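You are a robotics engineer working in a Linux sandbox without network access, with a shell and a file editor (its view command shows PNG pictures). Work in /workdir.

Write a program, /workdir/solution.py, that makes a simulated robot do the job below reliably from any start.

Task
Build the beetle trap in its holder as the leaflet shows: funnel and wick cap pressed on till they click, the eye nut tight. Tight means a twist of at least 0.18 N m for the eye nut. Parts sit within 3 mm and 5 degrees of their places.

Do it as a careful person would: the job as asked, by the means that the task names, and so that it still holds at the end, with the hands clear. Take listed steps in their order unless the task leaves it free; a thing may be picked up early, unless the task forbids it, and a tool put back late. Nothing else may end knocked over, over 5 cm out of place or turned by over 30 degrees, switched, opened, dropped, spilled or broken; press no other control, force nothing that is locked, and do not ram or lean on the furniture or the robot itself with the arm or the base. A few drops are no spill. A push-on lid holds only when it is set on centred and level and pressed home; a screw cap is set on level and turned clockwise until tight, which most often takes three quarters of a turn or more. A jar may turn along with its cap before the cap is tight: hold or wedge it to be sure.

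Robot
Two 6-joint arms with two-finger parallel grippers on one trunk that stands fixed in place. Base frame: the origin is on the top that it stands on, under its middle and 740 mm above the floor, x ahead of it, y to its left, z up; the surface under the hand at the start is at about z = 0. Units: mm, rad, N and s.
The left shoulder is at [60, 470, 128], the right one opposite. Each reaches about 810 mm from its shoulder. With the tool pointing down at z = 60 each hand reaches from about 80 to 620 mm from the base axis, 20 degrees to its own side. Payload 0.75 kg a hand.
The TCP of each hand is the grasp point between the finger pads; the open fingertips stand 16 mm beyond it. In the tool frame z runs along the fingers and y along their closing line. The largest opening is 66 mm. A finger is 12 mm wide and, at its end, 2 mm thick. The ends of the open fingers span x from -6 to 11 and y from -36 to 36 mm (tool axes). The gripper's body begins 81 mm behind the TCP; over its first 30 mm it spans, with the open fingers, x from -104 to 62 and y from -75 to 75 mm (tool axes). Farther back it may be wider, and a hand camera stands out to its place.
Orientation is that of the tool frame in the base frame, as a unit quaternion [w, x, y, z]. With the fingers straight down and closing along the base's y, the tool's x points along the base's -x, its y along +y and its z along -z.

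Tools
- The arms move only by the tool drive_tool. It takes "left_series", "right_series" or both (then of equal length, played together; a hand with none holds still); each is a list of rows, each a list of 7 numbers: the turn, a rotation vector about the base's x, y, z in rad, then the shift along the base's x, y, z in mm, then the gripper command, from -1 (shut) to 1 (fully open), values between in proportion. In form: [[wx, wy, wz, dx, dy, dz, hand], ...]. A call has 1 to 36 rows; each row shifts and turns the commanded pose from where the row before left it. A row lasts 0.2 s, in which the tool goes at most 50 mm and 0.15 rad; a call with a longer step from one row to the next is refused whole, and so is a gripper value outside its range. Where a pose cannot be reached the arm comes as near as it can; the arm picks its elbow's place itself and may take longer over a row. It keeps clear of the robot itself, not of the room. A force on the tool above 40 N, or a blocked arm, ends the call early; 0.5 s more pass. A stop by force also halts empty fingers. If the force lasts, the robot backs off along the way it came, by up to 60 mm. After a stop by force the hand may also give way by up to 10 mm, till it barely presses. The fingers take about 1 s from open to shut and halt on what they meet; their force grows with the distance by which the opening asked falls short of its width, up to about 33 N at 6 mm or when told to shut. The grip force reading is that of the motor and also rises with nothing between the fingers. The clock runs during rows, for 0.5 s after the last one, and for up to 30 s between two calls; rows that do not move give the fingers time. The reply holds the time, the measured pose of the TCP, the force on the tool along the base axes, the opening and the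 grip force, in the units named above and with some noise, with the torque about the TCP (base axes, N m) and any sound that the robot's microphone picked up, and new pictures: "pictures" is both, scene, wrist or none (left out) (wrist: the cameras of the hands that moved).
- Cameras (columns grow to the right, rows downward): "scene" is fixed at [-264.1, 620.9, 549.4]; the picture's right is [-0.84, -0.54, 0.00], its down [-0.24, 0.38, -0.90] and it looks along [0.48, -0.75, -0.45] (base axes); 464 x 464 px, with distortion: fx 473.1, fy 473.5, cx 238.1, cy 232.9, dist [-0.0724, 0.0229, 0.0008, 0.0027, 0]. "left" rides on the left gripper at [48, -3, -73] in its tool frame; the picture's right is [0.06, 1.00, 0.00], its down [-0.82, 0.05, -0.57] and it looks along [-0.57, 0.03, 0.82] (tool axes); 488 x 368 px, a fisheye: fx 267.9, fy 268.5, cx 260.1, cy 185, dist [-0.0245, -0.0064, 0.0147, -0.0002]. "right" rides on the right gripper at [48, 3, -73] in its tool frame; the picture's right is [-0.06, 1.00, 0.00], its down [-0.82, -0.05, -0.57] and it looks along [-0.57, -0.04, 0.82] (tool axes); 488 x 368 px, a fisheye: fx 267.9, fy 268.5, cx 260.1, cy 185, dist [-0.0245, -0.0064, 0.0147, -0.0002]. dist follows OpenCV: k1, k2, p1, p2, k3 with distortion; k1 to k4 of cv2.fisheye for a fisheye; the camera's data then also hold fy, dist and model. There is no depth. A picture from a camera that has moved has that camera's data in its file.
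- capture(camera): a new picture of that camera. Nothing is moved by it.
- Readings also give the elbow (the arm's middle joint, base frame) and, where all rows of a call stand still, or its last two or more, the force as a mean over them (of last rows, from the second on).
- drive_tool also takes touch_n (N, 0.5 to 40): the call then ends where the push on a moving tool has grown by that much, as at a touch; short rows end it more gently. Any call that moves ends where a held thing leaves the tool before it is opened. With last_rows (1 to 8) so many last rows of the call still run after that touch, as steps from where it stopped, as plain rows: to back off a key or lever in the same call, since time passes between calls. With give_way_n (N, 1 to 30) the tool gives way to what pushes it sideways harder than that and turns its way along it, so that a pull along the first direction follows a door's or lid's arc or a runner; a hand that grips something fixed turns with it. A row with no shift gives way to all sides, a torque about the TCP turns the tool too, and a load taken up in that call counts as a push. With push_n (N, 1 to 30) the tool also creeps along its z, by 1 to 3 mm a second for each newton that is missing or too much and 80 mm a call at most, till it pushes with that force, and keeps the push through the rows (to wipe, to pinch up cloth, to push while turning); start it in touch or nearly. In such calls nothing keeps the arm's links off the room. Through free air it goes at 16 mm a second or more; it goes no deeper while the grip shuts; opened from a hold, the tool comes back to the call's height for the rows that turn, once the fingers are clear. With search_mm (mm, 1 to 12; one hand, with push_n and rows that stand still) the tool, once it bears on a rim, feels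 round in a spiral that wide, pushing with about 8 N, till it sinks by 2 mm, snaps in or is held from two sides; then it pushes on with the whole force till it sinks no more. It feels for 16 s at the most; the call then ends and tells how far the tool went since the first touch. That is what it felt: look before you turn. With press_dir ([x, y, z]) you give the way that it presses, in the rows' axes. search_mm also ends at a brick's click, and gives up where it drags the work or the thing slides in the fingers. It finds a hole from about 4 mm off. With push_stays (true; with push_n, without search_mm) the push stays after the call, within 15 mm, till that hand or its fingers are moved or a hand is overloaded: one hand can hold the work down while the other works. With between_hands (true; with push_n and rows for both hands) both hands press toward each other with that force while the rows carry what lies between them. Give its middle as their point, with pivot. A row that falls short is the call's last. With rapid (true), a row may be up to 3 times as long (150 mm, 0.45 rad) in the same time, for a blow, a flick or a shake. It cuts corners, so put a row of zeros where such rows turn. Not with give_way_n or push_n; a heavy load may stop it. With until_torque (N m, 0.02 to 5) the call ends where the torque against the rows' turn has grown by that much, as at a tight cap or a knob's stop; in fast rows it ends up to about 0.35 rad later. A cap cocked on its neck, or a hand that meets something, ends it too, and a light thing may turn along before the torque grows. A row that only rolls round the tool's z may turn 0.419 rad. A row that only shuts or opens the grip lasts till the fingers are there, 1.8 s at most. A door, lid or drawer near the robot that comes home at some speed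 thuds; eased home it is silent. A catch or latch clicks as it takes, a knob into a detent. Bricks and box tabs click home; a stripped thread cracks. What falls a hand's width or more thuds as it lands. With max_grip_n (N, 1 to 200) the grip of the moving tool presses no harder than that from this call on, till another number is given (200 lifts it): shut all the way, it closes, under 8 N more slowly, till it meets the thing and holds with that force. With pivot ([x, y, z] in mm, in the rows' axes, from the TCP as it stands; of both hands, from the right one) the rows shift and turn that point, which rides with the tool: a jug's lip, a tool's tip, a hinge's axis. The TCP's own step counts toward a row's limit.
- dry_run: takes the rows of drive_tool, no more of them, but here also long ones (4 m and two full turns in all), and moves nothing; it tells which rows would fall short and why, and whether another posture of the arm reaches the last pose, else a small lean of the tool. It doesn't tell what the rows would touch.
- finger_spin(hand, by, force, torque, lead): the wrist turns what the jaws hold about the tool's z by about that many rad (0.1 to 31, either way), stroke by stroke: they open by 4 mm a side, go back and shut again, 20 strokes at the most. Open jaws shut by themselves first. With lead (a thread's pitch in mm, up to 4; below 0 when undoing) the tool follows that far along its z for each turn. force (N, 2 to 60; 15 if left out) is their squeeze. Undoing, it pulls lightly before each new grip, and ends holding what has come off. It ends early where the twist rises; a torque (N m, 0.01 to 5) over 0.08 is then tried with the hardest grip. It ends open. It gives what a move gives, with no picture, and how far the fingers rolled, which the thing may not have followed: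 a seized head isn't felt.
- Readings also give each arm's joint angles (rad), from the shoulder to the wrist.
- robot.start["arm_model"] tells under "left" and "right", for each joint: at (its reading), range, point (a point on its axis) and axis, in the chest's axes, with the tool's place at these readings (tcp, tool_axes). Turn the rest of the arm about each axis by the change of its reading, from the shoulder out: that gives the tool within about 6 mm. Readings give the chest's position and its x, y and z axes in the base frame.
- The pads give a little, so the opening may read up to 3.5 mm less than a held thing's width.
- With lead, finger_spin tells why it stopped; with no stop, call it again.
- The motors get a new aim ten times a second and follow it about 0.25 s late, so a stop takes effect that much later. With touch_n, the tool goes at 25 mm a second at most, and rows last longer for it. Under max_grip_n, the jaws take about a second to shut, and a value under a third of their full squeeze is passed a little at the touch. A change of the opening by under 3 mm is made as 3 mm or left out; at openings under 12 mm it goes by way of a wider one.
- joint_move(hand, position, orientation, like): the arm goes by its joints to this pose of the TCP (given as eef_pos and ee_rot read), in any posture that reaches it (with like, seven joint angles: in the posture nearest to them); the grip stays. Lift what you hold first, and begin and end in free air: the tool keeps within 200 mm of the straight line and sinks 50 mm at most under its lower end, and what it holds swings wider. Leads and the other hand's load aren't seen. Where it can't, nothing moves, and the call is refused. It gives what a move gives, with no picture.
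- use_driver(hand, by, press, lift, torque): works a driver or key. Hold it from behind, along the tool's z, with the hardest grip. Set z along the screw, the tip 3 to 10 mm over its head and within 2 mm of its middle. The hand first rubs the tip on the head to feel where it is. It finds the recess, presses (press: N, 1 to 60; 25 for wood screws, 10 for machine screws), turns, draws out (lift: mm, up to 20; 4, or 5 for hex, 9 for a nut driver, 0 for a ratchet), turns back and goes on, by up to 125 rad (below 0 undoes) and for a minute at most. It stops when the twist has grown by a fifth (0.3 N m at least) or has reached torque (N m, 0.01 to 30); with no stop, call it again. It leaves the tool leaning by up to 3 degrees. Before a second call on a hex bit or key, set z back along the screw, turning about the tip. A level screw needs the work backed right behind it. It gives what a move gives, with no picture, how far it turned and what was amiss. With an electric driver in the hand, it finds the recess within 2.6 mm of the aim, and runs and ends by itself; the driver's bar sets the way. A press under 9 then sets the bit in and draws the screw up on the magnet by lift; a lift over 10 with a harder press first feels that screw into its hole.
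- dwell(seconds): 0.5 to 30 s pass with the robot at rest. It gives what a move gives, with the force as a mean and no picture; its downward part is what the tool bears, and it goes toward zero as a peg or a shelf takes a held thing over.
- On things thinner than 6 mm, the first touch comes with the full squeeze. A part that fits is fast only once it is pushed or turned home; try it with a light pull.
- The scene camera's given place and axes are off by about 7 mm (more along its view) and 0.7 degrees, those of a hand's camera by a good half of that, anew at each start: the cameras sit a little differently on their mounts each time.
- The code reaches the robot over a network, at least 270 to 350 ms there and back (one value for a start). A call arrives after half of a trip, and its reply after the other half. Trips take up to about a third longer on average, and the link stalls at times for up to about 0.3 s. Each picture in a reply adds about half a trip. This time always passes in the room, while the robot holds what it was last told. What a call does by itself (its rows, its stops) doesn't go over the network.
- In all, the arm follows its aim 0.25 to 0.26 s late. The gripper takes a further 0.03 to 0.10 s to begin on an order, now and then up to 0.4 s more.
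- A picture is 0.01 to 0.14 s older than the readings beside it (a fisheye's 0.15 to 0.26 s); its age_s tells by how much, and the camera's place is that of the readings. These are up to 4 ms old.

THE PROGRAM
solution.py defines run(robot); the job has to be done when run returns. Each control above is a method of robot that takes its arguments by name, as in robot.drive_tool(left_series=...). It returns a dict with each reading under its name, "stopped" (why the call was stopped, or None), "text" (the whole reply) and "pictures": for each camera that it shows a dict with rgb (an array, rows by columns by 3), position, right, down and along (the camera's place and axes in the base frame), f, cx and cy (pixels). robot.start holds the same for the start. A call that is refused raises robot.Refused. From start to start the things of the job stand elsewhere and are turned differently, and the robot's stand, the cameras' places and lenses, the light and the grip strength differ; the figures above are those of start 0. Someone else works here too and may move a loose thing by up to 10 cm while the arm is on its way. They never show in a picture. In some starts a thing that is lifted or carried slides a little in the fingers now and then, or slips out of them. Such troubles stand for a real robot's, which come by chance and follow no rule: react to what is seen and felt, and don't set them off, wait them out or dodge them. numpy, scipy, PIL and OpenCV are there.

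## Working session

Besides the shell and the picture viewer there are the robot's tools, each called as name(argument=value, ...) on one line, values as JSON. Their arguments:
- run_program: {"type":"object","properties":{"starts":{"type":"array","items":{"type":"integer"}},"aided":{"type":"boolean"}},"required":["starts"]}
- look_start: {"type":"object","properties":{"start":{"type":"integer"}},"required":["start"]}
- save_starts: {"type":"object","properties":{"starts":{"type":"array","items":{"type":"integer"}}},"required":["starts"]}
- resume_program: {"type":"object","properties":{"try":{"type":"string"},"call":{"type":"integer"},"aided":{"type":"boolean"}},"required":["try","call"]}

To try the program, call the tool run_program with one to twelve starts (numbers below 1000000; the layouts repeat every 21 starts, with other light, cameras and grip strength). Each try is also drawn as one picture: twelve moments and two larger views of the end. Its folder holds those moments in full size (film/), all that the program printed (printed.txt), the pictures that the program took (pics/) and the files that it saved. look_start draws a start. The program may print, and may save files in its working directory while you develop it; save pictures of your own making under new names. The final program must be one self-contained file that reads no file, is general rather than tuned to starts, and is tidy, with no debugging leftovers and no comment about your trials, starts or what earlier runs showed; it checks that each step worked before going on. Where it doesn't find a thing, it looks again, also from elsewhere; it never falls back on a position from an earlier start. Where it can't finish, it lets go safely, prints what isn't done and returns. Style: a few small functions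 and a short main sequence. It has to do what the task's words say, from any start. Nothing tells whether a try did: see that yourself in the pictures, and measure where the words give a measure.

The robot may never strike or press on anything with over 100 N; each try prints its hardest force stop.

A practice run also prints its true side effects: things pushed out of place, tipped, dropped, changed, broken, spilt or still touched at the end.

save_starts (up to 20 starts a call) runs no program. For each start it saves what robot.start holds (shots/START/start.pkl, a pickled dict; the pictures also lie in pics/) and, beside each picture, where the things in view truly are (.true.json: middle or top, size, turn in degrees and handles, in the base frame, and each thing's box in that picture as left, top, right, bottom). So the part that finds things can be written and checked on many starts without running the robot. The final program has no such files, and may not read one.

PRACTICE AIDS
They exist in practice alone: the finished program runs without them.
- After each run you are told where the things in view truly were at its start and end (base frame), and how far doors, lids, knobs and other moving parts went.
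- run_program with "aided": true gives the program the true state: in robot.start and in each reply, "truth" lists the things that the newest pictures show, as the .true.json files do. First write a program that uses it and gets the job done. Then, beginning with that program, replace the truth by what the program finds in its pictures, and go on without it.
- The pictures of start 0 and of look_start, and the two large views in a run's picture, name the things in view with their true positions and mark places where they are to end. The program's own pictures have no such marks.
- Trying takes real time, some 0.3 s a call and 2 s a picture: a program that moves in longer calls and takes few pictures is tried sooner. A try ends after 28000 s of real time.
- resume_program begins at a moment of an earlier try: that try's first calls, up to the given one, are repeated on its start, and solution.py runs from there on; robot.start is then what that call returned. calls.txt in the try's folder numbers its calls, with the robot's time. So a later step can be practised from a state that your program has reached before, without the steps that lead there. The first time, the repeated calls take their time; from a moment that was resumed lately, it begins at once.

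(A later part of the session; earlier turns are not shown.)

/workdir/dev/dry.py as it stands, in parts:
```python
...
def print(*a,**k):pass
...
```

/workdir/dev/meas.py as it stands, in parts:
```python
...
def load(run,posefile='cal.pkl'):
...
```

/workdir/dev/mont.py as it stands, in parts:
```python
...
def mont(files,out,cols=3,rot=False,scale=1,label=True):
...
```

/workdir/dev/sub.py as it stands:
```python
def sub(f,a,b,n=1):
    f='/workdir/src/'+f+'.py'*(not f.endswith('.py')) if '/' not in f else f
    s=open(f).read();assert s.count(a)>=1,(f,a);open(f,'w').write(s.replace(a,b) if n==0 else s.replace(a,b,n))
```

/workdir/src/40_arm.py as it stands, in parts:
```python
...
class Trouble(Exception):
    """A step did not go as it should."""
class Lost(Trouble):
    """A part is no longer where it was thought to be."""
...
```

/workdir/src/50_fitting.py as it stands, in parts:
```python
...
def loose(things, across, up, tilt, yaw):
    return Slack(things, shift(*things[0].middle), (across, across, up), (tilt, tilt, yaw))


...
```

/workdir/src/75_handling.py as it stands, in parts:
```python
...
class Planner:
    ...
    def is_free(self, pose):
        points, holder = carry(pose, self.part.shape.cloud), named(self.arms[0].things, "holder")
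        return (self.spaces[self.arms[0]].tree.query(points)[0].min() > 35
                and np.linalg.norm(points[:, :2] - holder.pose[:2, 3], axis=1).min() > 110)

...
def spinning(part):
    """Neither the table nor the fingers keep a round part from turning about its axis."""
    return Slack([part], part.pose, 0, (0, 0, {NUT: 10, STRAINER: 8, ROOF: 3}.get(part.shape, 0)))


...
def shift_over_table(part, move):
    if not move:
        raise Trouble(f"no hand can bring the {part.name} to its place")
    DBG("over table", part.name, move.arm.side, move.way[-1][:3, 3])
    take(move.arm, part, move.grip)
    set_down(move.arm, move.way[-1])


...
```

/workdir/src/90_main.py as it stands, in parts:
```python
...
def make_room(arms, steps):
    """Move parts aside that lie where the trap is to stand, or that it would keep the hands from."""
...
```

```bash
cd /workdir; cat src/40_arm*; cat src/65_kit*; cat dev/sub.py; cat dev/final.sh dev/build.sh
```

```text
# ---------------------------------------------------------------- an arm and its camera

# Likely errors of the readings: joints, camera shift and turn, base shift and tilt, link lengths.
ERROR_SIZES = np.r_[np.array([.7, .5, .5, 2, 2, 2]) * DEG, [4.] * 3, [.25 * DEG] * 3,
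                    [2.] * 3, [.3 * DEG] * 2, [1.] * 3]
FRICTION = np.array([0, .007, .007, 0, .003, 0])
FRICTION_PER_MM, SAG_PER_MM = 2e-5, 4.2e-5
STIFFNESS = np.array([130, 275, 400, 38, 80, 10]) * 1e3
OPEN = 66.


class Trouble(Exception):
    """A step did not go as it should."""


class Lost(Trouble):
    """A part is no longer where it was thought to be."""

    def __init__(self, part, how):
        super().__init__(f"the {part.name} {how}")
        part.last_pose, part.pose = part.pose, None


class Arm:
    """Its poses are true ones, as far as `errors` accounts for the faults of the readings."""

    def __init__(self, robot, side, things):
        self.robot, self.side, self.things, self.other = robot, side, things, None
        self.shoulder = np.array([60., 470. if side == "left" else -470., 128.])
        self.errors, self.heading, self.wood = np.zeros(len(ERROR_SIZES)), np.zeros(6), np.zeros(2)
        self.fingers, self.load, self.hold, self.held_width, self.clicked = 1., None, None, 0., False
        self.note(robot.start)
        self.start_afresh()
        picture = robot.start["pictures"][side]
        self.lens = Lens(picture)
        self.mount = inv(self.read) @ camera_pose(picture)

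    def note(self, reply):
        self.read, self.width = read_pose(reply, self.side), reply[self.side + "_grip_width"]
        self.stop = reply.get("stopped") or "".join(re.findall("out of reach", reply["text"]))
        self.clicked |= bool(re.search("heard:.*(snap|click)", reply["text"]))
        if self.load:
            self.load.pose = self.pose @ self.hold

    def start_afresh(self):
        """Reckon the aim from where the arm hangs in free air."""
        self.goal, self.aim = self.joints, self.joints + self.lead(self.joints)

    def carry(self, part, hold=None):
        """From now on the part (or nothing) moves with the tool; hold is its pose in the tool's axes."""
        self.load, self.hold = part, hold
        if part:
            part.pose = self.pose @ hold

    def tool_at(self, q, errors=None):
        e = self.errors if errors is None else errors
        upper, fore, _, tool = links(np.zeros(3), q + e[:6])
        tool[:3, 3] += upper[:3, 0] * e[17] + upper[:3, 2] * e[18] + fore[:3, 0] * e[19]
        return nudge(shift(*self.shoulder), np.r_[e[12:17], 0]) @ tool

    def camera_in_tool(self, errors=None):
        return nudge(self.mount, (self.errors if errors is None else errors)[6:12])

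    def joints_at(self, pose):
        """The joint readings at which the tool truly has this pose."""
        q = joints_for(self.shoulder, pose) - self.errors[:6]
        plain = links(self.shoulder, q + self.errors[:6])[3]
        return joints_for(self.shoulder, plain @ inv(self.tool_at(q)) @ pose) - self.errors[:6]

    @property
    def joints(self):
        return joints_for(self.shoulder, self.read)

    @property
    def pose(self):
        return self.tool_at(self.joints)

    def body(self, q=None):
        q = self.joints if q is None else q
        (upper, fore, *_), tool = links(self.shoulder, q + self.errors[:6]), self.tool_at(q)
        return [Thing("upper arm", UPPER_LINK, pose=upper), Thing("forearm", FORE_LINK, pose=fore),
                Thing("palm", PALM, pose=tool), *fingers_at(tool, self.width)]

    def lead(self, q):
        """How far beyond q the soft joints have to aim, against weight and friction."""
        reach = np.hypot(*links(np.zeros(3), q)[2][:2, 3])
        lead = self.heading * FRICTION
        lead[1] += reach * (self.heading[1] * FRICTION_PER_MM - SAG_PER_MM)
        return lead

    def rows_through(self, path, moving, afresh):
        rows, extra = [], self.aim - self.goal - self.lead(self.goal)
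        extra *= min(1, 40 / (1 + effort(0, extra)))
        for q in path:
            self.heading = np.clip(.96 * self.heading + moving * (q - self.goal) / .003, -1, 1)
            extra *= np.exp(-afresh * effort(self.goal, q) / 150)
            self.goal, before, self.aim = q, self.aim, q + self.lead(q) + extra
            step = gap(links(self.shoulder, before)[3], links(self.shoulder, self.aim)[3])
            parts = int(max(np.linalg.norm(step[:3]) / 48, np.linalg.norm(step[3:]) / .145)) + 1
            rows += [np.roll(step / parts, 3)] * parts
        return rows

    def play(self, path, rest=1, moving=True, afresh=False, **options):
        """Drive through the joint angles of the path, a row for each; tells if it got to the end.

        afresh lets the corrections that earlier moves have added to the aim fade on the way.
        """
        rows = self.rows_through(path, moving, afresh) + [np.zeros(6)] * rest
        for k in range(0, len(rows), 36):
            series = [[*map(float, row), self.fingers] for row in rows[k:k + 36]]
            self.note(self.robot.drive_tool(**{self.side + "_series": series}, **options))
            if self.stop:
                self.goal = self.aim = self.joints
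                break
        if self.load and self.fingers == -1 and (self.width < .6 or "left the tool" in self.stop):
            part = self.load
            self.carry(None)
            raise Lost(part, "slipped out of the hand")
        return not self.stop

    def line(self, start, end, stride=20.):
        """Joint angles along a straight line, slower at both ends."""
        step = gap(start, end)
        count = int(1.5 * max(np.linalg.norm(step[:3]), 300 * np.linalg.norm(step[3:])) / stride) + 1
        shares = (1 - np.cos(np.linspace(0, np.pi, count + 1)[1:])) / 2
        return [self.joints_at(nudge(start, step * s)) for s in shares]

    def glide(self, pose, stride=12., **options):
        """Go straight on from where the tool was last sent, even if something has held it back."""
        return self.play(self.line(self.tool_at(self.goal), pose, stride), **options)

    def move(self, pose, stride=12., **options):
        """Go straight on through free air, making up for what the last move fell short."""
        self.goal = self.joints
        return self.glide(pose, stride, **options)

    def push(self, pose, force, point):
        """Aim beyond the pose by as much as the joints give under this force at this point."""
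        q, local = self.joints_at(pose), carry(inv(pose), point)
        levers = [(carry(self.tool_at(q + d), local) - carry(self.tool_at(q), local)) * 1e4 for d in np.eye(6) * 1e-4]
        return self.play(np.linspace(self.goal, q + levers @ force / STIFFNESS, 7)[1:], rest=3)

    def relax(self):
        """Take back what the aim lies beyond the place where the tool is held up."""
        self.play(np.linspace(self.goal, self.joints, 4)[1:], moving=False)

    def set_fingers(self, width, **options):
        self.fingers = float(np.clip(2 * width / OPEN - 1, -1, 1))
        self.play([], rest=8, **options)

    def look(self):
        return View(self, self.robot.capture(camera=self.side)["pictures"][self.side], self.other.body())


def swing(start, end, stride=30.):
    """Joint angles on the straight way between two postures."""
    count = int(max(effort(start, end) / stride, abs(end - start).max() / .11)) + 1
    return [start + (end - start) * k / count for k in range(1, count + 1)]


def effort(start, end):
    """About how far the hand travels between two postures."""
    return np.linalg.norm((end - start) * [500, 500, 400, 180, 220, 140])


def fingers_at(tool, width):
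    return [Thing("finger", shape, pose=tool @ shift(y=way * width / 2)) for shape, way in zip(FINGERS, (1, -1))]


@functools.lru_cache(32)
def finger_mask(arm, width):
    mask = np.zeros(arm.lens.size, np.uint8)
    for finger in fingers_at(inv(arm.camera_in_tool()), width):
        uv = arm.lens.pixels(carry(finger.pose, finger.shape.points))
        for low, high in itertools.pairwise(level[4] for level in FINGER_LEVELS):
            band = abs(finger.shape.points[:, 2] - (low + high) / 2) < (high - low) / 2 + .1
            cv2.fillConvexPoly(mask, cv2.convexHull(uv[band].astype(np.int32)), 1)
    return cv2.dilate(mask | arm.lens.blind, np.ones((9, 9), np.uint8)) > 0


class Viewpoint:
    """Where a hand's camera is at these joint angles, and what of its picture is free."""

    def __init__(self, arm, joints, width, hands=()):
        self.arm, self.lens, self.joints, self.hands = arm, arm.lens, joints, hands
        self.pose = self.pose_for(arm.errors)
        self.masked = finger_mask(arm, round(width))

    def pose_for(self, errors):
        return self.arm.tool_at(self.joints, errors) @ self.arm.camera_in_tool(errors)

    def pixels(self, points):
        return self.lens.pixels(carry(inv(self.pose), points))

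    def shows(self, uv):
        height, width = self.masked.shape
        x, y = np.clip(uv[..., 0], 0, width - 1).astype(int), np.clip(uv[..., 1], 0, height - 1).astype(int)
        return (x > 3) & (y > 3) & (x < width - 4) & (y < height - 4) & ~self.masked[y, x]


class View(Viewpoint):
    """A picture from a hand's camera."""

    def __init__(self, arm, picture, hands=()):
        super().__init__(arm, joints_for(arm.shoulder, camera_pose(picture) @ inv(arm.mount)), arm.width, hands)
        self.rgb = picture["rgb"]

    def smoothed(self):
        return cv2.GaussianBlur(self.rgb.astype(np.float32), (0, 0), .6)

    def light_and_chroma(self):
        log = np.log(self.smoothed() + 8)
        return log[..., 1], log[..., [0, 2]] - log[..., 1:2]

    @functools.lru_cache(8)
    def tones(self):
        return np.sqrt(self.smoothed() + 10)

    @functools.lru_cache(12)
    def bleached(self, colour):
        """Where the sun has washed the colour out."""
        return ramp(self.smoothed()[..., 1], 205, 240) * (colour != "pale")

    @functools.lru_cache(12)
    def likeness(self, colour):
        """How much each pixel looks like the colour, judged against the wood."""
        light, chroma = self.light_and_chroma()
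        r, b = np.moveaxis(chroma - self.arm.wood, 2, 0).astype(np.float32)
        if colour == "amber":
            return ramp(-b, .1, .28) * ramp(r + b, .2, .05)
        redder = r + .2 * ramp(self.smoothed()[..., 0], 190, 240) * ramp(r, -.15, 0)
        red = ramp(redder + 1.5 * b, .42, .62) * ramp(redder, .1, .3)
        if colour == "pale":
            lit = ramp(light - np.median(light[~self.masked][::7]), -1.2, -.8)
            glare = ramp(-r, .1, .16) * ramp(b, .25, .17)
            return ramp(b - r, .13, .27) * ramp(r, .1, 0) * lit * (1 - glare) * (1 - red)
        warm = ramp(r + b, .08, .2) * ramp(r, .08, .18)
        return np.maximum(red, .75 * warm * ramp(r, .15, .35)) if colour == "red" else warm * (1 - red)


# ---------------------------------------------------------------- the kit

Grip = collections.namedtuple("Grip", "pose width cost")


def pinches(point, width, yaws, leans, depth=4., cost=0.):
    """Grips in a part's axes: the pads meet at the point, and the hand leans by so many degrees."""
    return [Grip(shift(*point) @ about(Z_AXIS, yaw) @ DOWN @ about(Y_AXIS, lean) @ shift(-3, 0, -depth), width, cost)
            for yaw in yaws for lean in leans]


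def opening(grip):
    return min(OPEN, grip.width + 13)


def reachable(shape, grips):
    """Those of the grips that the open hand gets to without touching the shape."""
    tree = cKDTree(shape.cloud)
    return [grip for grip in grips if all(
        tree.query(carry(grip.pose @ shift(z=back), hand_points(opening(grip))[0]), distance_upper_bound=3)[0].min() > 2
        for back in (0, -15, -30))]


class Part(Thing):
    """rests: how it usually lies about; falls: how else it may land; stands: how it may be set down."""

    def __init__(self, name, shape, colour, sure, grips, rests, falls=(), stands=None, squeeze=200, spare_grips=()):
        super().__init__(name, shape, colour, sure=sure)
        self.grips, self.spare_grips, self.squeeze = reachable(shape, grips), spare_grips, squeeze
        self.rests, self.falls = ([resting(shape, *lie) for lie in lies] for lies in (rests, falls))
        self.stands = self.rests[:1] if stands is None else [resting(shape, *lie) for lie in stands]
        self.round = shape in (VIAL, CAP, NUT, ROOF)


def make_fin(name, slot):
    grips = [grip for x, z in ((-18, 112), (2, 112), (23, 112), (18, 88), (-15, 70), (2, 62), (18, 52))
             for grip in pinches((x, 0, z), 3., (0, 180), range(-95, 96, 10), 0.)]
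    by_edges = [Grip(frame(way * Z_AXIS, side * Y_AXIS, (-4.75, 0, 21)) @ shift(-3, 0, -14), 56.5, 5.)
                for way in (1, -1) for side in (1, -1)]
    spares = [grip for x, z, lean in ((-16, 20, 180), (14, 60, 95), (-14, 60, -95), (0, 108, 0))
              for grip in pinches((x, 0, z), 3., (0,), (lean,), 0.) + pinches((x, 0, z), 3., (180,), (-lean,), 0.)]
    fin = Part(name, FIN, "red", .42, grips + by_edges, [], [(90,), (-90,)], [], spare_grips=spares)
    fin.slot = slot
    return fin


def make_roof():
    """Upside down, it is taken between rim and vial hole, or by the rim, and turned over from hand to hand."""
    by_knob = pinches((0, 0, 20), 32., range(0, 360, 20), range(-30, 31, 10), 11.)
    by_faces = [Grip(about(Z_AXIS, angle) @ frame(way * Y_AXIS, -X_AXIS, (72, 0, 6)) @ shift(-3), 12., 0.)
                for angle in (135, 75, 195) for way in (1, -1)]
    roof = Part("roof", ROOF, "red", .42, by_knob, [(0,)], [(180,)], spare_grips=by_faces)
    roof.grips += pinches((45.2, -45.2, 9.5), 29., (45, 225), (165, 180, 195), 12.5)
    for angle in range(0, 360, 45):
        roof.grips += pinches(carry(about(Z_AXIS, angle), (0, 77, 3)), 3.7, (angle, angle + 180), (180,), 12., 4.)
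    return roof


def make_nut():
    grips = (pinches((0, 0, 9.5), 20., (0, 180), range(-20, 21, 5), 9.)
             + pinches((0, 0, 9.5), 20., (90, 270), [*range(-130, -39, 5), *range(40, 131, 5)], 9.)
             + pinches((0, 0, 9.5), 20., (70, 110, 250, 290), [*range(-120, -39, 10), *range(40, 121, 10)], 11., 3.))
    by_eye = [grip for x in (-12.8, 12.8) for grip in pinches((x, 0, 32.5), 6.2, (90, 270), (-76, 76), 11.5, 6.)]
    return Part("nut", NUT, "pale", .52, grips + by_eye, [(104,), (0,)])


def make_cap():
    grips = (pinches((0, 0, 8.5), 22., range(0, 360, 30), range(-30, 31, 10), 11.)
             + pinches((0, 0, 8), 22., range(0, 360, 30), (-130, -50, 50, 130), 11., 1.))
    return Part("cap", CAP, "pale", .58, grips, [(0,)], [(90,), (157,)], [(0,), (90,)])


def make_parts():
    square, round_, upright = range(0, 360, 90), range(0, 360, 30), [(0,)]
    cap, nut = make_cap(), make_nut()
    cap.twin, nut.twin = nut, cap
    return [
        make_roof(),
        *[make_fin(f"fin {k}", slot) for k, slot in enumerate(SLOTS, 1)],
        Part("funnel", FUNNEL, "red", .42, pinches((0, 0, 125), 20.6, square, range(-90, 91, 15), 0.),
             [(0,), (54,)], [(117, 0), (117, 30), (117, 60)]),
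        Part("jar", JAR, "pale", .42, pinches((0, 0, 58), 54., square, range(-60, 61, 15))
             + pinches((0, 0, 38), 54., square, (-135, 135), cost=3.), upright, [(90,), (180,)], [(0,), (90,)], 20),
        Part("strainer", STRAINER, "pale", .43, pinches((0, 0, 53), 9.4, round_, range(-40, 41, 10), 10.)
             + pinches((0, 0, 47), 9.4, round_, (-75, -60, 60, 75), 12., 1.), upright, [(110,)]),
        cap, nut,
        Part("vial", VIAL, "amber", .3, pinches((0, 0, 46), 26., round_, range(-60, 61, 15), 12.5), upright, [(83,)])]


def fixtures():
    return [Thing("mast foot", MAST_FOOT, pose=shift()), Thing("mast", MAST, pose=shift()),
            Thing("left foot", ARM_FOOT, pose=shift(60, 470)), Thing("right foot", ARM_FOOT, pose=shift(60, -470))]


def named(things, name):
    return next(thing for thing in things if thing.name == name)


def known(things, but=None):
    return [thing for thing in things if thing.pose is not None and thing is not but]
def sub(f,a,b,n=1):
    f='/workdir/src/'+f+'.py'*(not f.endswith('.py')) if '/' not in f else f
    s=open(f).read();assert s.count(a)>=1,(f,a);open(f,'w').write(s.replace(a,b) if n==0 else s.replace(a,b,n))
#!/bin/bash
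cd /workdir; cat src/*.py | grep -vE '^\s*(DBG|CHECKPOINT|KEEP)\(' | cat -s | python -c "
import sys,re
s=sys.stdin.read()
s=re.sub(r'\n+(?=(def |class |@|# -----))',lambda m:'\n\n\n' if len(m.group(0))>1 else '\n',s)
s=re.sub(r'(\n    [^\n]*\n)\n(?=[A-Za-z])',r'\1\n\n',s)
s=re.sub(r'(\n#[^\n]*\n)\n\n',r'\1\n',s)
sys.stdout.write(s.rstrip()+'\n')" > solution.py; python -m py_compile solution.py
#!/bin/bash
cd /workdir; cat src/*.py dev/h.py "$1" > solution.py; python -m py_compile solution.py
```

```bash
cd /workdir; cp -r src /tmp/src_bak8; cd dev; python - <<'E'
from sub import sub
sub('75_handling','slacks = [loose([part], 4, .7, .7, 6), spinning(part)]','slacks = [loose([part], 4, .7, .7, 8)]')
sub('75_handling','''        raise Trouble(f"the {part.name} has shifted")''','''        raise Trouble("the handover failed") if arm.other.load else Lost(part, "has shifted")''')
sub('75_handling','"""Neither the table nor the fingers keep a round part from turning about its axis."""','"""Neither the fingers nor its seat keep a round part from turning about its axis."""')
sub('75_handling','''    def is_free(self, pose):''','''    def is_free(self, pose, margin):''')
sub('75_handling','''tree.query(points)[0].min() > 35''','''tree.query(points)[0].min() > margin''')
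sub('75_handling','''        for _ in range(200):
            stand''','''        for margin in np.linspace(80, 35, 400):
            stand''')
sub('75_handling','self.is_free(pose) and','self.is_free(pose, margin) and')
sub('90_main','make_room(arms, steps), 3)','make_room(arms, steps), 6)')
E
grep -n "is_free" *.py ../src/*.py; ls ../runs/064_start213 ../runs/064_start213/pics | head -30; ls ../runs/064_start213/pics | wc -l; grep -n "heard\|click" ../runs/064_start213/calls.txt | head; tail -5 ../runs/064_start213/calls.txt
```

```text
../src/75_handling.py:67:    def is_free(self, pose, margin):
../src/75_handling.py:78:            if len(found) < 12 and self.is_free(pose, margin) and next(later.moves(pose, ways), None):
../runs/064_start213:
calls.txt
film
film.png
pics
printed.txt
solution.py

../runs/064_start213/pics:
000_left.json
000_left.png
000_right.json
000_right.png
000_scene.json
000_scene.png
007_left.json
007_left.png
009_left.json
009_left.png
012_left.json
012_left.png
014_left.json
014_left.png
017_left.json
017_left.png
020_left.json
020_left.png
024_left.json
024_left.png
027_left.json
248
599 1795.5 s drive_tool
600 1795.8 s capture
601 1804.4 s drive_tool
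602 1805.9 s drive_tool
603 1814.2 s drive_tool
```

```bash
cd /workdir; cat dev/u1.py; cat dev/h.py; cat dev/full.py; cat dev/mont.py; cat src/25_parts.py
```

```text
"""first survey of an unaided run, from its pics"""
import lib,json,re
from lib import *
def pic(f):
    p={k:(np.array(v) if isinstance(v,list) else v) for k,v in json.load(open(f[:-4]+'.json')).items()}
    p['rgb']=np.ascontiguousarray(cv2.imread(f)[...,::-1]);return p
def load_run(run,n=25):
    s=run.split('start')[1];D=f'/workdir/runs/{run}/pics/'
    st=dict(pickle.load(open('/workdir/data/s0/start.pkl','rb')))
    f=[x for x in (f'/workdir/runs/{run}/start.pkl',f'/workdir/shots/{s}/start.pkl') if os.path.exists(x)][0]
    arms,things=set_up(FakeRobot(pickle.load(open(f,'rb'))))
    fs=[f for f in sorted(glob.glob(D+'*.png')) if '/000_' not in f][:n]
    views=[]
    for f in fs:
        a=arms['right' in f]
        a.other.read=links(a.other.shoulder,PARKED if a.side=='left' else np.array(SURVEY['left'][-1])*DEG)[3]
        views.append(View(a,pic(f),a.other.body()))
    c=f'/workdir/data/cal_{run}.pkl'
    if not os.path.exists(c):
        calibrate(arms,views);pickle.dump(([a.errors for a in arms],[v.pose for v in views]),open(c,'wb'))
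    else:
        E,P=pickle.load(open(c,'rb'))
        for a,e in zip(arms,E):a.errors=e;learn_looks(a,[v for v in views if v.arm is a])
        for v,p in zip(views,P):v.pose=p
    return arms,things,views
if __name__=='__main__':
  for run in sys.argv[1:]:
    arms,things,views=load_run(run)
    log=[];lib.DBG=lambda *a:log.append('%s %02d'%(a[1][:4],100*a[2]))
    find_all(views,things)
    print(run,[a.wood for a in arms],*log,'|',*[t.name+'?' for t in things if t.pose is None],flush=True)
    lib.DBG=lambda *a:None
    sel=[views[k] for k in (2,6,8,11,13,14)]
    mont([x for v in sel for x in (v.rgb[...,::-1],np.uint8(255*np.dstack([v.likeness('pale')]*3)))],'/workdir/m.png',4,True,.7)


import pickle,os,time,re,traceback
np.set_printoptions(precision=1,suppress=True,linewidth=200)
_T0=time.time();_N=[0,0];_log=open('dbg.txt','a')
def _f(a):
    if isinstance(a,np.ndarray) and a.shape==(6,):return '['+' '.join('%.1f'%x for x in a*[1,1,1,57.3,57.3,57.3])+']'
    if isinstance(a,(np.ndarray,list,tuple)) and np.ndim(a)==1 and not any(isinstance(x,str) for x in a):return '['+' '.join('%.1f'%x for x in a)+']'
    if isinstance(a,(float,np.floating)):return '%.2f'%a
    return str(a)
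def DBG(*a):print('c%d'%_N[0],*map(_f,a),file=_log,flush=True)
import inspect
_TRUTH={};_EST={};_THINGS=[]
_NAMES={'jar':'catch jar','strainer':'drain strainer','fin':'trap fin','roof':'trap roof','vial':'lure vial','funnel':'trap funnel','nut':'eye nut','cap':'wick cap','rack':'fin rack','leaflet':'trap leaflet'}
_SHAPES={v:k for k,v in list(globals().items()) if isinstance(v,Shape)}|{FINGERS[0]:'FINGERS[0]',FINGERS[1]:'FINGERS[1]'}
def truth_of(name,mid,age=8):
    c=_TRUTH.get(_NAMES.get(name.split()[0]),(0,[]))
    return min(c[1],key=lambda t:np.linalg.norm(t['centre']-mid),default=None) if c[0]>=_N[0]-age else None
def terr(t,pose):
    mid=carry(pose,t.shape.middle);tr=truth_of(t.name,mid)
    if not tr:return ''
    yaw=(np.arctan2(pose[1,0],pose[0,0])/DEG-tr['yaw']+45)%90-45 if tr['tilt']<12 and t.shape not in(VIAL,CAP) else 0
    return 'E<%.0f %.0f %.0f t%.0f y%.0f>'%(*(mid-tr['centre']),tilt_of(pose)-tr['tilt'],yaw)
def draw_fit(views,things,others,poses,label,size=480):
    homes={m:m.pose for m in poses};ims=[]
    for m in poses:m.pose=poses[m]
    for v in views:
        uv=[seen_edges(v,t,[*things,*others,*v.hands])[1] for t in things]
        al=uv[0] if len(uv[0]) else v.pixels(things[0].middle)[None]
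        c=(al.max(0)+al.min(0))/2;h=np.clip((al.max(0)-al.min(0)).max()*.6+25,70,190)
        s=size/(2*h)*(-1 if v.pose[2,1]>0 else 1);M=np.array([[s,0,size/2-s*c[0]],[0,s,size/2-s*c[1]]])
        im=cv2.warpAffine(np.ascontiguousarray(v.rgb[...,::-1]),M,(size,size),flags=cv2.INTER_CUBIC);im=(255*(im/255.)**.75).astype(np.uint8)
        for u,col in zip(uv,itertools.cycle([(255,255,0),(0,255,0),(0,255,255)])):
            for p in (u@M[:,:2].T+M[:,2]):cv2.circle(im,tuple(int(x*8) for x in p),5,col,-1,cv2.LINE_AA,3)
        cv2.putText(im,'%s %s'%(label,v.arm.side),(3,14),0,.5,(0,255,255),1);ims.append(im)
    for m in poses:m.pose=homes[m]
    return ims
def pack(views,things):
    T=lambda t:(t.name,_SHAPES.get(t.shape),t.colour,t.pose)
    return dict(things=[T(t) for t in things],views=[dict(side=v.arm.side,rgb=v.rgb,pose=v.pose,joints=v.joints,masked=v.masked,hands=[T(t) for t in v.hands]) for v in views],
      arms={v.arm.side:(v.arm.errors,v.arm.wood) for v in views},truth=_TRUTH,call=_N[0])
_fit=fit
def fit(slacks,views,others,*a,**k):
    c0=time.process_time();r=_fit(slacks,views,others,*a,**k);c0=time.process_time()-c0;_N[1]+=1
    st=inspect.stack(0);tag=st[2 if st[1].function=='measure' else 1].function;things=things_in(slacks);al=list(dict.fromkeys([*things,*others]));mem=[*al,*views]
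    pickle.dump(pack(views,al)|dict(tag=tag,args=(a,k),others=[al.index(t) for t in others],slacks=[([mem.index(m) for m in s.members],s.axes,s.sizes) for s in slacks],result={mem.index(m):p for m,p in r.poses.items()}),open('show_%03d.pkl'%_N[1],'wb'))
    ims=draw_fit(views,things,others,r.poses,'%d c%d %s'%(_N[1],_N[0],tag))
    if ims:cv2.imwrite('show_%03d_%s.jpg'%(_N[1],tag),np.hstack(ims),[cv2.IMWRITE_JPEG_QUALITY,90])
    M=lambda t,p:p@shift(*t.shape.middle)
    DBG('#%d'%_N[1],tag,things[0].name,*['%d'%(100*s) for s in r.support.values()],gap(M(things[0],things[0].pose),M(things[0],r.poses[things[0]])),*[terr(t,r.poses[t]) for t in things[:2]],'%ds'%c0)
    return r
class Counted:
    def __init__(s,robot):s.r=robot;s.start=robot.start;s.Refused=robot.Refused
    def __getattr__(s,name):
        def call(**k):
            r=getattr(s.r,name)(**k);_N[0]+=1
            if r.get('truth') and name=='capture':
                new={}
                for t in r['truth']:new.setdefault(t['name'],[]).append(t)
                _TRUTH.update({k:(_N[0],v) for k,v in new.items()})
                pickle.dump((_N[0],r['truth'],{t.name:t.pose for t in _THINGS}),open('truth.pkl','ab'))
                for t in known(_THINGS):
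                    tr=t.name in _NAMES and truth_of(t.name,t.middle,0)
                    if tr:
                        d=tr['centre']-t.middle
                        if np.linalg.norm(d-_EST.get(t.name,0))>12 and np.linalg.norm(d)>12:DBG('EVENT',t.name,'truly off by',d,'tilt',tr['tilt'])
                        _EST[t.name]=d
            if r.get('stopped'):DBG('STOPPED',r['stopped'])
            m=re.search(r'(?m)^.*out of reach.*$',r.get('text') or '')
            if m:DBG('REACH',m.group(0)[55:200])
            m=re.search(r'(?im)^.*(sound|heard|click|thud).*$',r.get('text') or '')
            if m:DBG('SOUND',m.group(0)[:200])
            return r
        return call
_KEEP=('held_width','errors','heading','wood','fingers','hold','goal','aim','mount','lens','read','width')
def CHECKPOINT(arms,tag):
    st=dict(n=_N[0],arms=[{k:(getattr(a,k) if k!='lens' else a.lens.__dict__) for k in _KEEP}|{'load':a.load and a.load.name} for a in arms],things={t.name:t.pose for t in arms[0].things},joined=[t.name for t in arms[0].things if t.joined],slots={t.name:t.slot for t in arms[0].things})
    pickle.dump(st,open('ck_%s.pkl'%tag,'wb'));DBG('CHECKPOINT',tag,'t=%d real=%d cpu=%d'%(arms[1].reply['t'],time.time()-_T0,time.process_time()))
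def KEEP(views,arms):
    _N[1]+=1;DBG('KEEP',_N[1]);pickle.dump(pack(views,known(arms[0].things)),open('show_%03d.pkl'%_N[1],'wb'))
_set_up=set_up
def set_up(robot):
    arms,things=_set_up(robot);_THINGS[:]=things;return arms,things
def START():return int(re.search(r'start(\d+)',os.getcwd()).group(1))
def begin(robot,ck=None):
    robot=Counted(robot);s=START()
    if ck:
        live=robot.start;robot.start=pickle.load(open('/workdir/data/s0/start.pkl','rb'))
    arms,things=set_up(robot)
    if ck:
        st=pickle.load(open('/workdir/runs/'+ck,'rb'));_N[0]=st['n']
        for t in things:t.pose=st['things'].get(t.name);t.joined=t.name in st.get('joined',());t.slot=st['slots'][t.name] if 'slots' in st else None if t.joined else t.slot
        for a,d in zip(arms,st['arms']):
            for k in _KEEP:
                if k!='lens' and k in d:setattr(a,k,d[k])
            if 'aim' not in d:
                a.aim=q=a.goal+a.lead(a.goal);T=links(a.shoulder,q)[3]
                a.note(robot.joint_move(hand=a.side,position=T[:3,3].tolist(),orientation=np.roll(Rotation.from_matrix(T[:3,:3]).as_quat(),1).tolist(),like=[q[0],q[1],0,q[2],q[3],q[4],q[5]]))
            a.load=d['load'] and named(things,d['load'])
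    else:
        st=pickle.load(open(f'/workdir/data/world{s}.pkl','rb'))
        for t in things:t.pose=st['things'].get(t.name)
        for a,e,w in zip(arms,st['errors'],st['wood']):a.errors,a.wood=e,w
        for a in arms:a.move(shift(z=max(0.,290-a.pose[2,3]))@a.pose)
    return arms,things
_note=Arm.note
def _noted(s,r):s.reply=r;_note(s,r)
Arm.note=_noted
_play=Arm.play;_J=open('joints.txt','a')
def _logged(s,path,*a,**k):
    g0,h0,q0=s.goal,s.heading,s.joints;ok=_play(s,path,*a,**k)
    if len(path):print(_N[0],int(s.side=='right'),int(ok),len(path),int(s.load is not None),*np.round(np.r_[q0,g0,h0,s.goal,s.heading,s.joints],5),file=_J,flush=True)
    return ok
Arm.play=_logged
_run=run
def run(robot):
    try:_run(Counted(robot))
    except Exception:DBG(traceback.format_exc())
import sys,cv2,numpy as np
def mont(files,out,cols=3,rot=False,scale=1,label=True):
    ims=[]
    for f in files:
        im=cv2.imread(f) if isinstance(f,str) else f.copy()
        if rot: im=np.ascontiguousarray(im[::-1,::-1])
        if scale!=1: im=cv2.resize(im,None,fx=scale,fy=scale,interpolation=cv2.INTER_CUBIC)
        if label and isinstance(f,str): cv2.putText(im,f.split('/')[-1][:-4],(3,14),0,0.5,(0,255,255),1)
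        ims.append(im)
    h=max(i.shape[0] for i in ims);w=max(i.shape[1] for i in ims)
    ims=[cv2.copyMakeBorder(i,0,h-i.shape[0],0,w-i.shape[1],0) for i in ims]
    while len(ims)%cols: ims.append(np.zeros_like(ims[0]))
    cv2.imwrite(out,np.vstack([np.hstack(ims[i:i+cols]) for i in range(0,len(ims),cols)]))
if __name__=='__main__':
    a=sys.argv[1:];mont(a[4:],a[0],int(a[1]),a[2]=='1',float(a[3]))


# ---------------------------------------------------------------- the parts, and the hand

HOLDER = Shape([lathe([(0, 0), (60, 0), (60, 8), (59.9, 8), (59.9, 36), (27.7, 36), (27.7, 8), (0, 8)], 4)]
               + [rod(3.5, 36, 36.3, 12, Q @ shift(46, 46)) for Q in QUARTERS])
JAR = Shape([lathe([(0, 0), (27, 0), (27, 75), (24, 75), (24, 3), (0, 3)], 4)], 2.5)
STRAINER = Shape([rod(22.5, 7.5, 10.3, 4), rod(4.7, 10.3, 58, 16)]
                 + [rod(2.3, 0, 7.5, 4, Q @ shift(17.7, 17.7)) for Q in QUARTERS], 2.)
FUNNEL = Shape([lathe([(19, 0), (23, 0), (23, 8.5), (28.6, 8.5), (28.6, 14.5), (19, 14.5), (19, 0)], 4),
                lathe([(20, 14.5), (67.8, 60), (67.8, 72), (62.6, 72), (62.6, 60), (17, 15.5), (20, 14.5)], 40),
                rod(4.8, 24, 180, 4), rod(3, 180, 198, 12)]
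               + [box(1.9, 10.3, 1.9, 10.3, 24, 168, Q) for Q in QUARTERS]
               + [box(62, 69, y, y + 3, 72, 78, Q) for Q in QUARTERS for y in (-5, 2)])
FIN = Shape([slab([(-33, 0), (-7, 0), (23.5, 23), (23.5, 29.5), (33, 29.5), (33, 121.5), (30.5, 124), (-33, 124)],
                  -1.5, 1.5, about(X_AXIS, 90))], 2.5)
SLOTS = (-67.5, -22.5, 22.5, 67.5)
HOLES = [rod(5.2, z, z + .05, 4) for z in (6.95, 24)] + [rod(9.5, z, z + .05, 24, shift(30, -30)) for z in (6.95, 12)]
ROOF = Shape([lathe([(0, 7), (75, 7), (75, 0), (78.7, 0), (78.7, 12), (16, 12), (16, 24), (0, 24)], 48), *HOLES], 2.5)
ROOF_HOLES = Shape(HOLES, 2.5)
NUT = Shape([rod(10, 0, 18.5), lathe([(12.8 + 3.1 * np.cos(a), 3.1 * np.sin(a)) for a in np.arange(14) * np.pi / 6],
                                     12, shift(z=32.5) @ about(X_AXIS, 90) @ about(Z_AXIS, 15))], 1.5)
VIAL = Shape([lathe([(0, 0), (8, 0), (8, 41), (13, 41), (13, 49.5), (5.2, 49.5), (5.2, 60), (0, 60)], 24)], 1.5)
CAP = Shape([lathe([(0, .1), (6.7, .1), (6.7, 0), (11, 0), (11, 14.6), (2.7, 14.6), (2.7, 19), (0, 19)], 24)], 1.5)
RACK = Shape([box(-94, -46, -95, 95, 0, 30), box(-46, -35, -95, 95, 0, 44), box(-35, 27, -95, 95, 0, 8),
              box(27, 46, -95, 95, 0, 37), rod(9, 30, 30.05, 16, shift(-72, -51))]
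             + [box(-35, 35, y + side - 2, y + side + 2, 8, 44) for y in SLOTS for side in (-4, 4)], 4.)
LEAFLET = Shape([taper((-96, -92, -210, 210, 0), (92, 96, -210, 210, 265))], 8.)
LEAFLET.core = np.array([(-96 + .72 * z, y, z) for y in range(-200, 201, 25) for z in (8, 20, 60)])
LEAFLET.halo = np.array([(x, y, 1) for x in (-105, -125) for y in range(-200, 201, 40)]
                        + [(-96 + .72 * z, y, z) for y in (-220, -240, 220, 240) for z in (1, 10, 20, 30)])
MAST_FOOT = Shape([rod(48, 0, 50), rod(34, 50, 120)], 6.)
MAST = Shape([rod(24, 0, 600, 12, shift(z=100) @ about(Y_AXIS, -13))], 8.)
ARM_FOOT = Shape([rod(103, 0, 20, 16), rod(68, 20, 170, 16)], 8.)

FINGER_LEVELS = [(-21, 25, 6, 23, -85), (-27, 32, 5.5, 23, -66), (-24, 30, 4.5, 22.5, -48),
                 (-19, 22, 3, 20, -35), (-1.5, 9, 0, 1.5, 15.5)]
FINGERS = [Shape([taper(*FINGER_LEVELS)]),
           Shape([taper(*[(x0, x1, -y1, -y0, z) for x0, x1, y0, y1, z in FINGER_LEVELS])])]
PALM = Shape([box(-25, 28, -75, 75, -101, -81), box(20, 66, -12, 12, -94, -74), box(-120, -20, -23, 23, -140, -96),
              box(-40, 20, -23, 23, -140, -88), box(-42, 42, -42, 42, -240, -140)], 7.)
FORE_LINK = Shape([box(-30, 270, -35, 35, -30, 30)], 12.)
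UPPER_LINK = Shape([box(-25, 25, -35, 35, 120, 330), box(25, 90, -35, 35, 270, 330)], 12.)
```

```bash
cd /workdir; ls runs/064_start213/pics/*.png | sed 's/.*\///;s/.png//' | tail -n +29 | tr '\n' ' '; cd dev; python mont.py ../m.png 6 1 .55 $(ls ../runs/064_start213/pics/*.png | tail -n +29 | head -24)
```

```text
078_left 091_left 093_right 097_right 109_left 112_right 116_left 126_left 129_right 131_right 148_left 150_right 156_right 166_right 170_left 173_left 185_right 187_left 194_left 205_right 218_left 231_right 244_right 247_left 250_left 259_right 261_left 266_right 268_left 270_left 281_right 284_left 290_right 292_left 295_left 305_left 308_right 310_right 325_left 327_right 332_left 342_left 344_right 347_right 361_left 363_right 368_left 378_right 390_right 392_left 395_left 410_right 413_left 417_right 428_right 430_left 433_left 440_right 448_right 450_left 455_right 463_right 471_right 482_right 484_left 486_left 496_right 498_left 507_right 513_right 518_right 526_right 532_right 538_right 544_right 551_right 556_right 561_right 567_right 574_right 580_right 587_right 591_right 593_left 597_left 608_left 610_right 612_right 626_left 628_right 631_right 641_right 643_left 647_left 658_right 660_left 
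```

View /workdir/m.png

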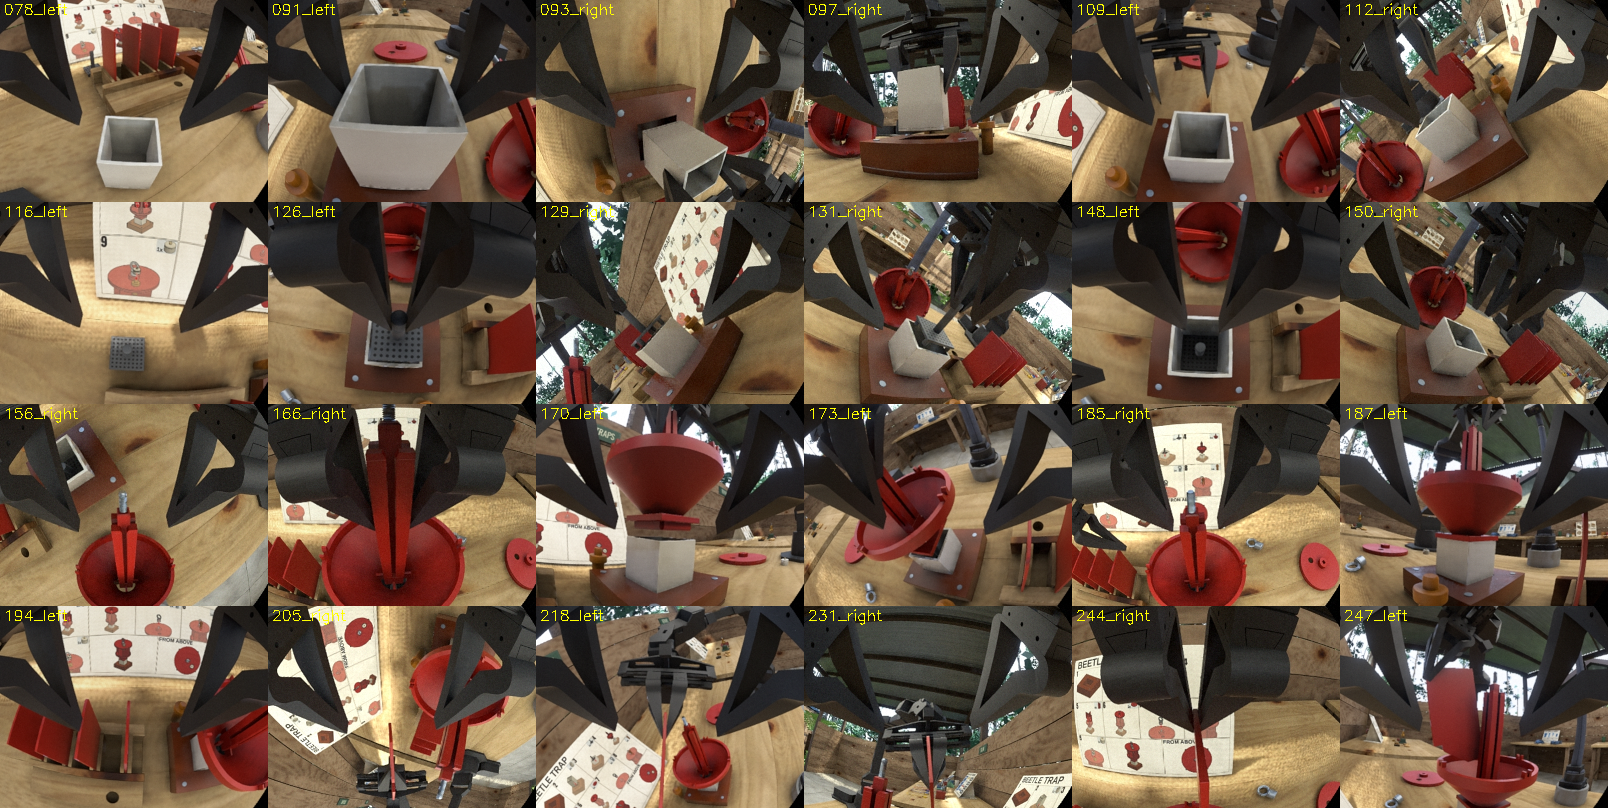

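```bash
cd /workdir/dev; python - <<'E'
import cv2,glob,numpy as np
from mont import mont
fs=[f for f in sorted(glob.glob('../runs/064_start213/pics/*.png')) if 480<int(f.split('/')[-1][:3])<600]
ims=[]
for f in fs:
    im=cv2.imread(f)[::-1,::-1]
    im=np.ascontiguousarray(im[60:330,90:370]);cv2.putText(im,f.split('/')[-1][:-4],(3,14),0,.5,(0,255,255),1);ims.append(im)
mont(ims,'../m.png',6)
E
```

```text
(no output)
```

View /workdir/m.png

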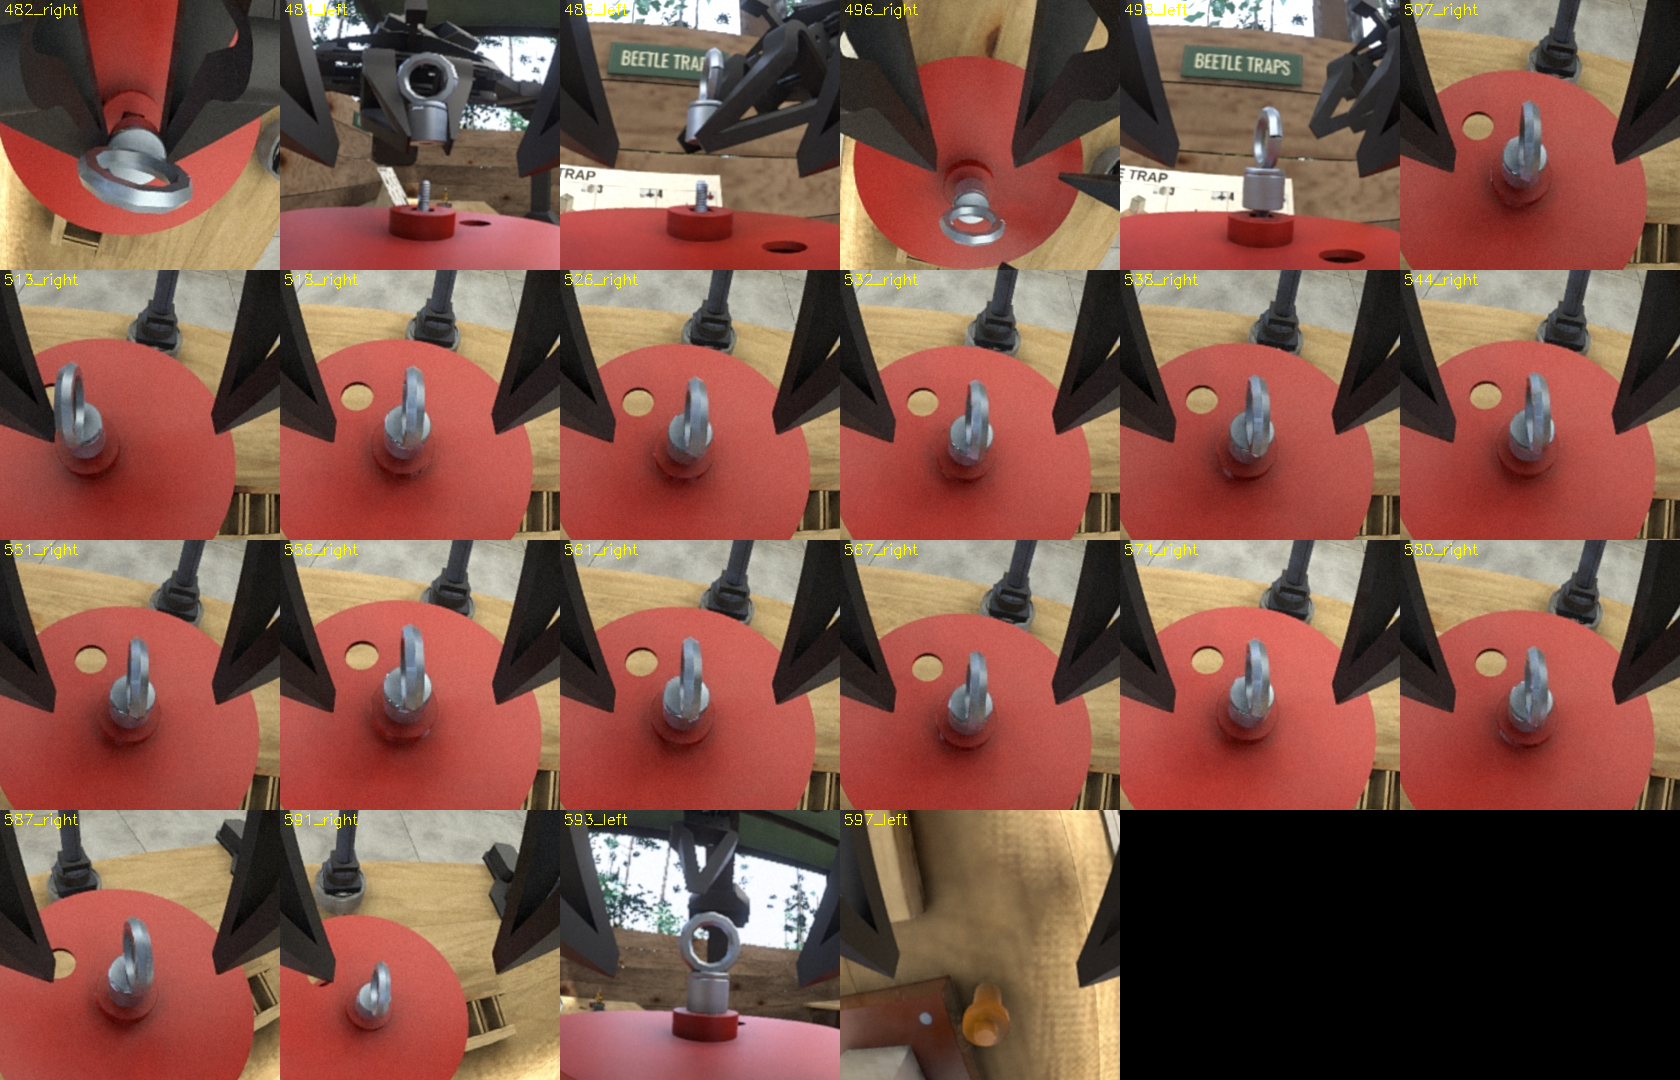

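```bash
cd /workdir; awk '{d=$2-p;p=$2; if($1>440&&$1<545) printf "%s%s:%.1f ", $1, ($4=="capture"?"C":""), d; if($4=="capture"&&$1>440&&$1<545) printf "\n"}' runs/064_start213/calls.txt; cd dev; python - <<'E'
from sub import sub
sub('75_handling','''def shift_over_table(part, move):
    if not move:
        raise Trouble(f"no hand can bring the {part.name} to its place")
''','''def shift_over_table(arms, part, move):
    if not move:
        held = any(arm.load is part for arm in arms)
        raise Trouble(f"the {part.name} is held the wrong way") if held else Lost(part, "is not to be got at")
''')
sub('75_handling','shift_over_table(part, move)\n\n\ndef empty','shift_over_table(arms, part, move)\n\n\ndef empty')
sub('75_handling','shift_over_table(part, aside)','shift_over_table(arms, part, aside)')
sub('90_main','shift_over_table(part, Planner','shift_over_table(arms, part, Planner')
E
grep -n shift_over_table ../src/*.py; python - <<'E'
import json,glob,numpy as np
np.set_printoptions(precision=1,suppress=True)
for f in sorted(glob.glob('/workdir/runs/064_start213/pics/*right.json')):
    n=int(f.split('/')[-1][:3])
    if 500<n<595:
        j=json.load(open(f));p=np.array(j['position']);a=np.array(j['along']);d=np.array(j['down']);r=np.array(j['right'])
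        print(n,p,p+87*a-2*d,np.degrees(np.arctan2(r[1],r[0])).round(1))
E
```

```text
441:1.9 442:2.0 443C:0.3 
444:2.6 445C:0.3 
446:12.4 447:3.2 448:8.2 449:2.0 450:1.5 451:1.8 452:1.4 453C:0.3 
454:1.8 455:1.1 456:3.2 457:3.0 458:1.3 459C:0.3 
460:3.2 461:1.7 462:1.4 463:1.5 464C:0.3 
465:1.9 466:1.2 467:3.2 468:8.0 469:3.3 470:6.8 471C:0.3 
472:1.6 473:3.2 474:8.0 475:3.1 476:7.0 477C:0.2 
478:1.6 479:3.2 480:8.5 481:3.2 482:6.8 483C:0.3 
484:1.5 485:3.2 486:8.4 487:3.3 488:6.8 489C:0.3 
490:1.5 491:3.2 492:8.0 493:3.2 494:6.9 495C:0.3 
496:1.5 497:3.0 498:3.0 499:1.2 500C:0.3 
501:1.5 502:3.2 503:3.3 504:1.2 505C:0.3 
506:1.5 507:3.2 508:8.0 509:3.0 510:6.9 511C:0.3 
512:1.5 513:3.3 514:8.0 515:3.2 516:6.8 517C:0.3 
518:1.6 519:3.2 520:8.0 521:3.2 522:7.0 523C:0.3 
524:1.5 525:3.2 526:3.8 527:1.6 528:3.2 529:1.2 530C:0.3 
531:2.1 532:1.6 533:1.6 534C:0.3 
535:7.0 536C:0.3 
537:23.2 538:7.5 539C:0.3 
540:3.8 541:2.0 542:1.6 543:1.2 544:2.9 ../src/75_handling.py:236:def shift_over_table(arms, part, move):
../src/75_handling.py:258:        shift_over_table(arms, part, aside)
../src/75_handling.py:278:        shift_over_table(arms, part, move)
../src/90_main.py:49:                shift_over_table(arms, part, Planner(arms, part).over_table(ways, later))
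507 [330.6 -47.4 385. ] [288.8 -38.1 309.2] -88.2
513 [329.8 -49.2 379. ] [286.7 -40.4 303.9] -89.7
518 [331.2 -48.8 381.1] [288.6 -39.4 305.8] -89.9
526 [328.5 -52.5 385.5] [286.5 -41.4 310.1] -90.9
532 [328.8 -51.4 387.3] [286.5 -41.7 311.9] -89.9
538 [329.5 -50.2 383.5] [286.7 -41.4 308.3] -89.1
544 [329.7 -48.1 382.9] [287.1 -41.5 307.3] -86.7
551 [330.5 -42.2 380.5] [288.2 -39.8 304.5] -82.8
556 [331.2 -41.9 372.4] [288.  -37.3 297. ] -85.7
561 [329.4 -43.5 378.4] [286.7 -38.3 302.8] -85.4
567 [329.4 -47.  387.1] [287.3 -41.5 311.1] -84.7
574 [331.3 -46.5 381.5] [288.9 -40.9 305.7] -85.5
580 [329.4 -44.4 384.8] [287.4 -41.2 308.7] -82.3
587 [324.6 -72.2 379.5] [287.4 -40.8 307.4] -117.6
591 [322.2 -77.3 425.2] [289.3 -38.5 354.6] -111.7
```

```bash
cd /workdir; cat > dev/probe_truth.py <<'E'
def run(robot):
    print(robot.start["text"][:900])
    seen = {}
    for cam in ("scene", "right"):
        for t in robot.capture(camera=cam).get("truth", []):
            seen[t["name"]] = t
    for n in ("catch jar", "trap funnel", "trap roof", "eye nut"):
        if n in seen:
            print(n, {k: v for k, v in seen[n].items() if k in ("centre", "tilt", "yaw")})
E
cp dev/probe_truth.py solution.py
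```

```text
(no output)
```

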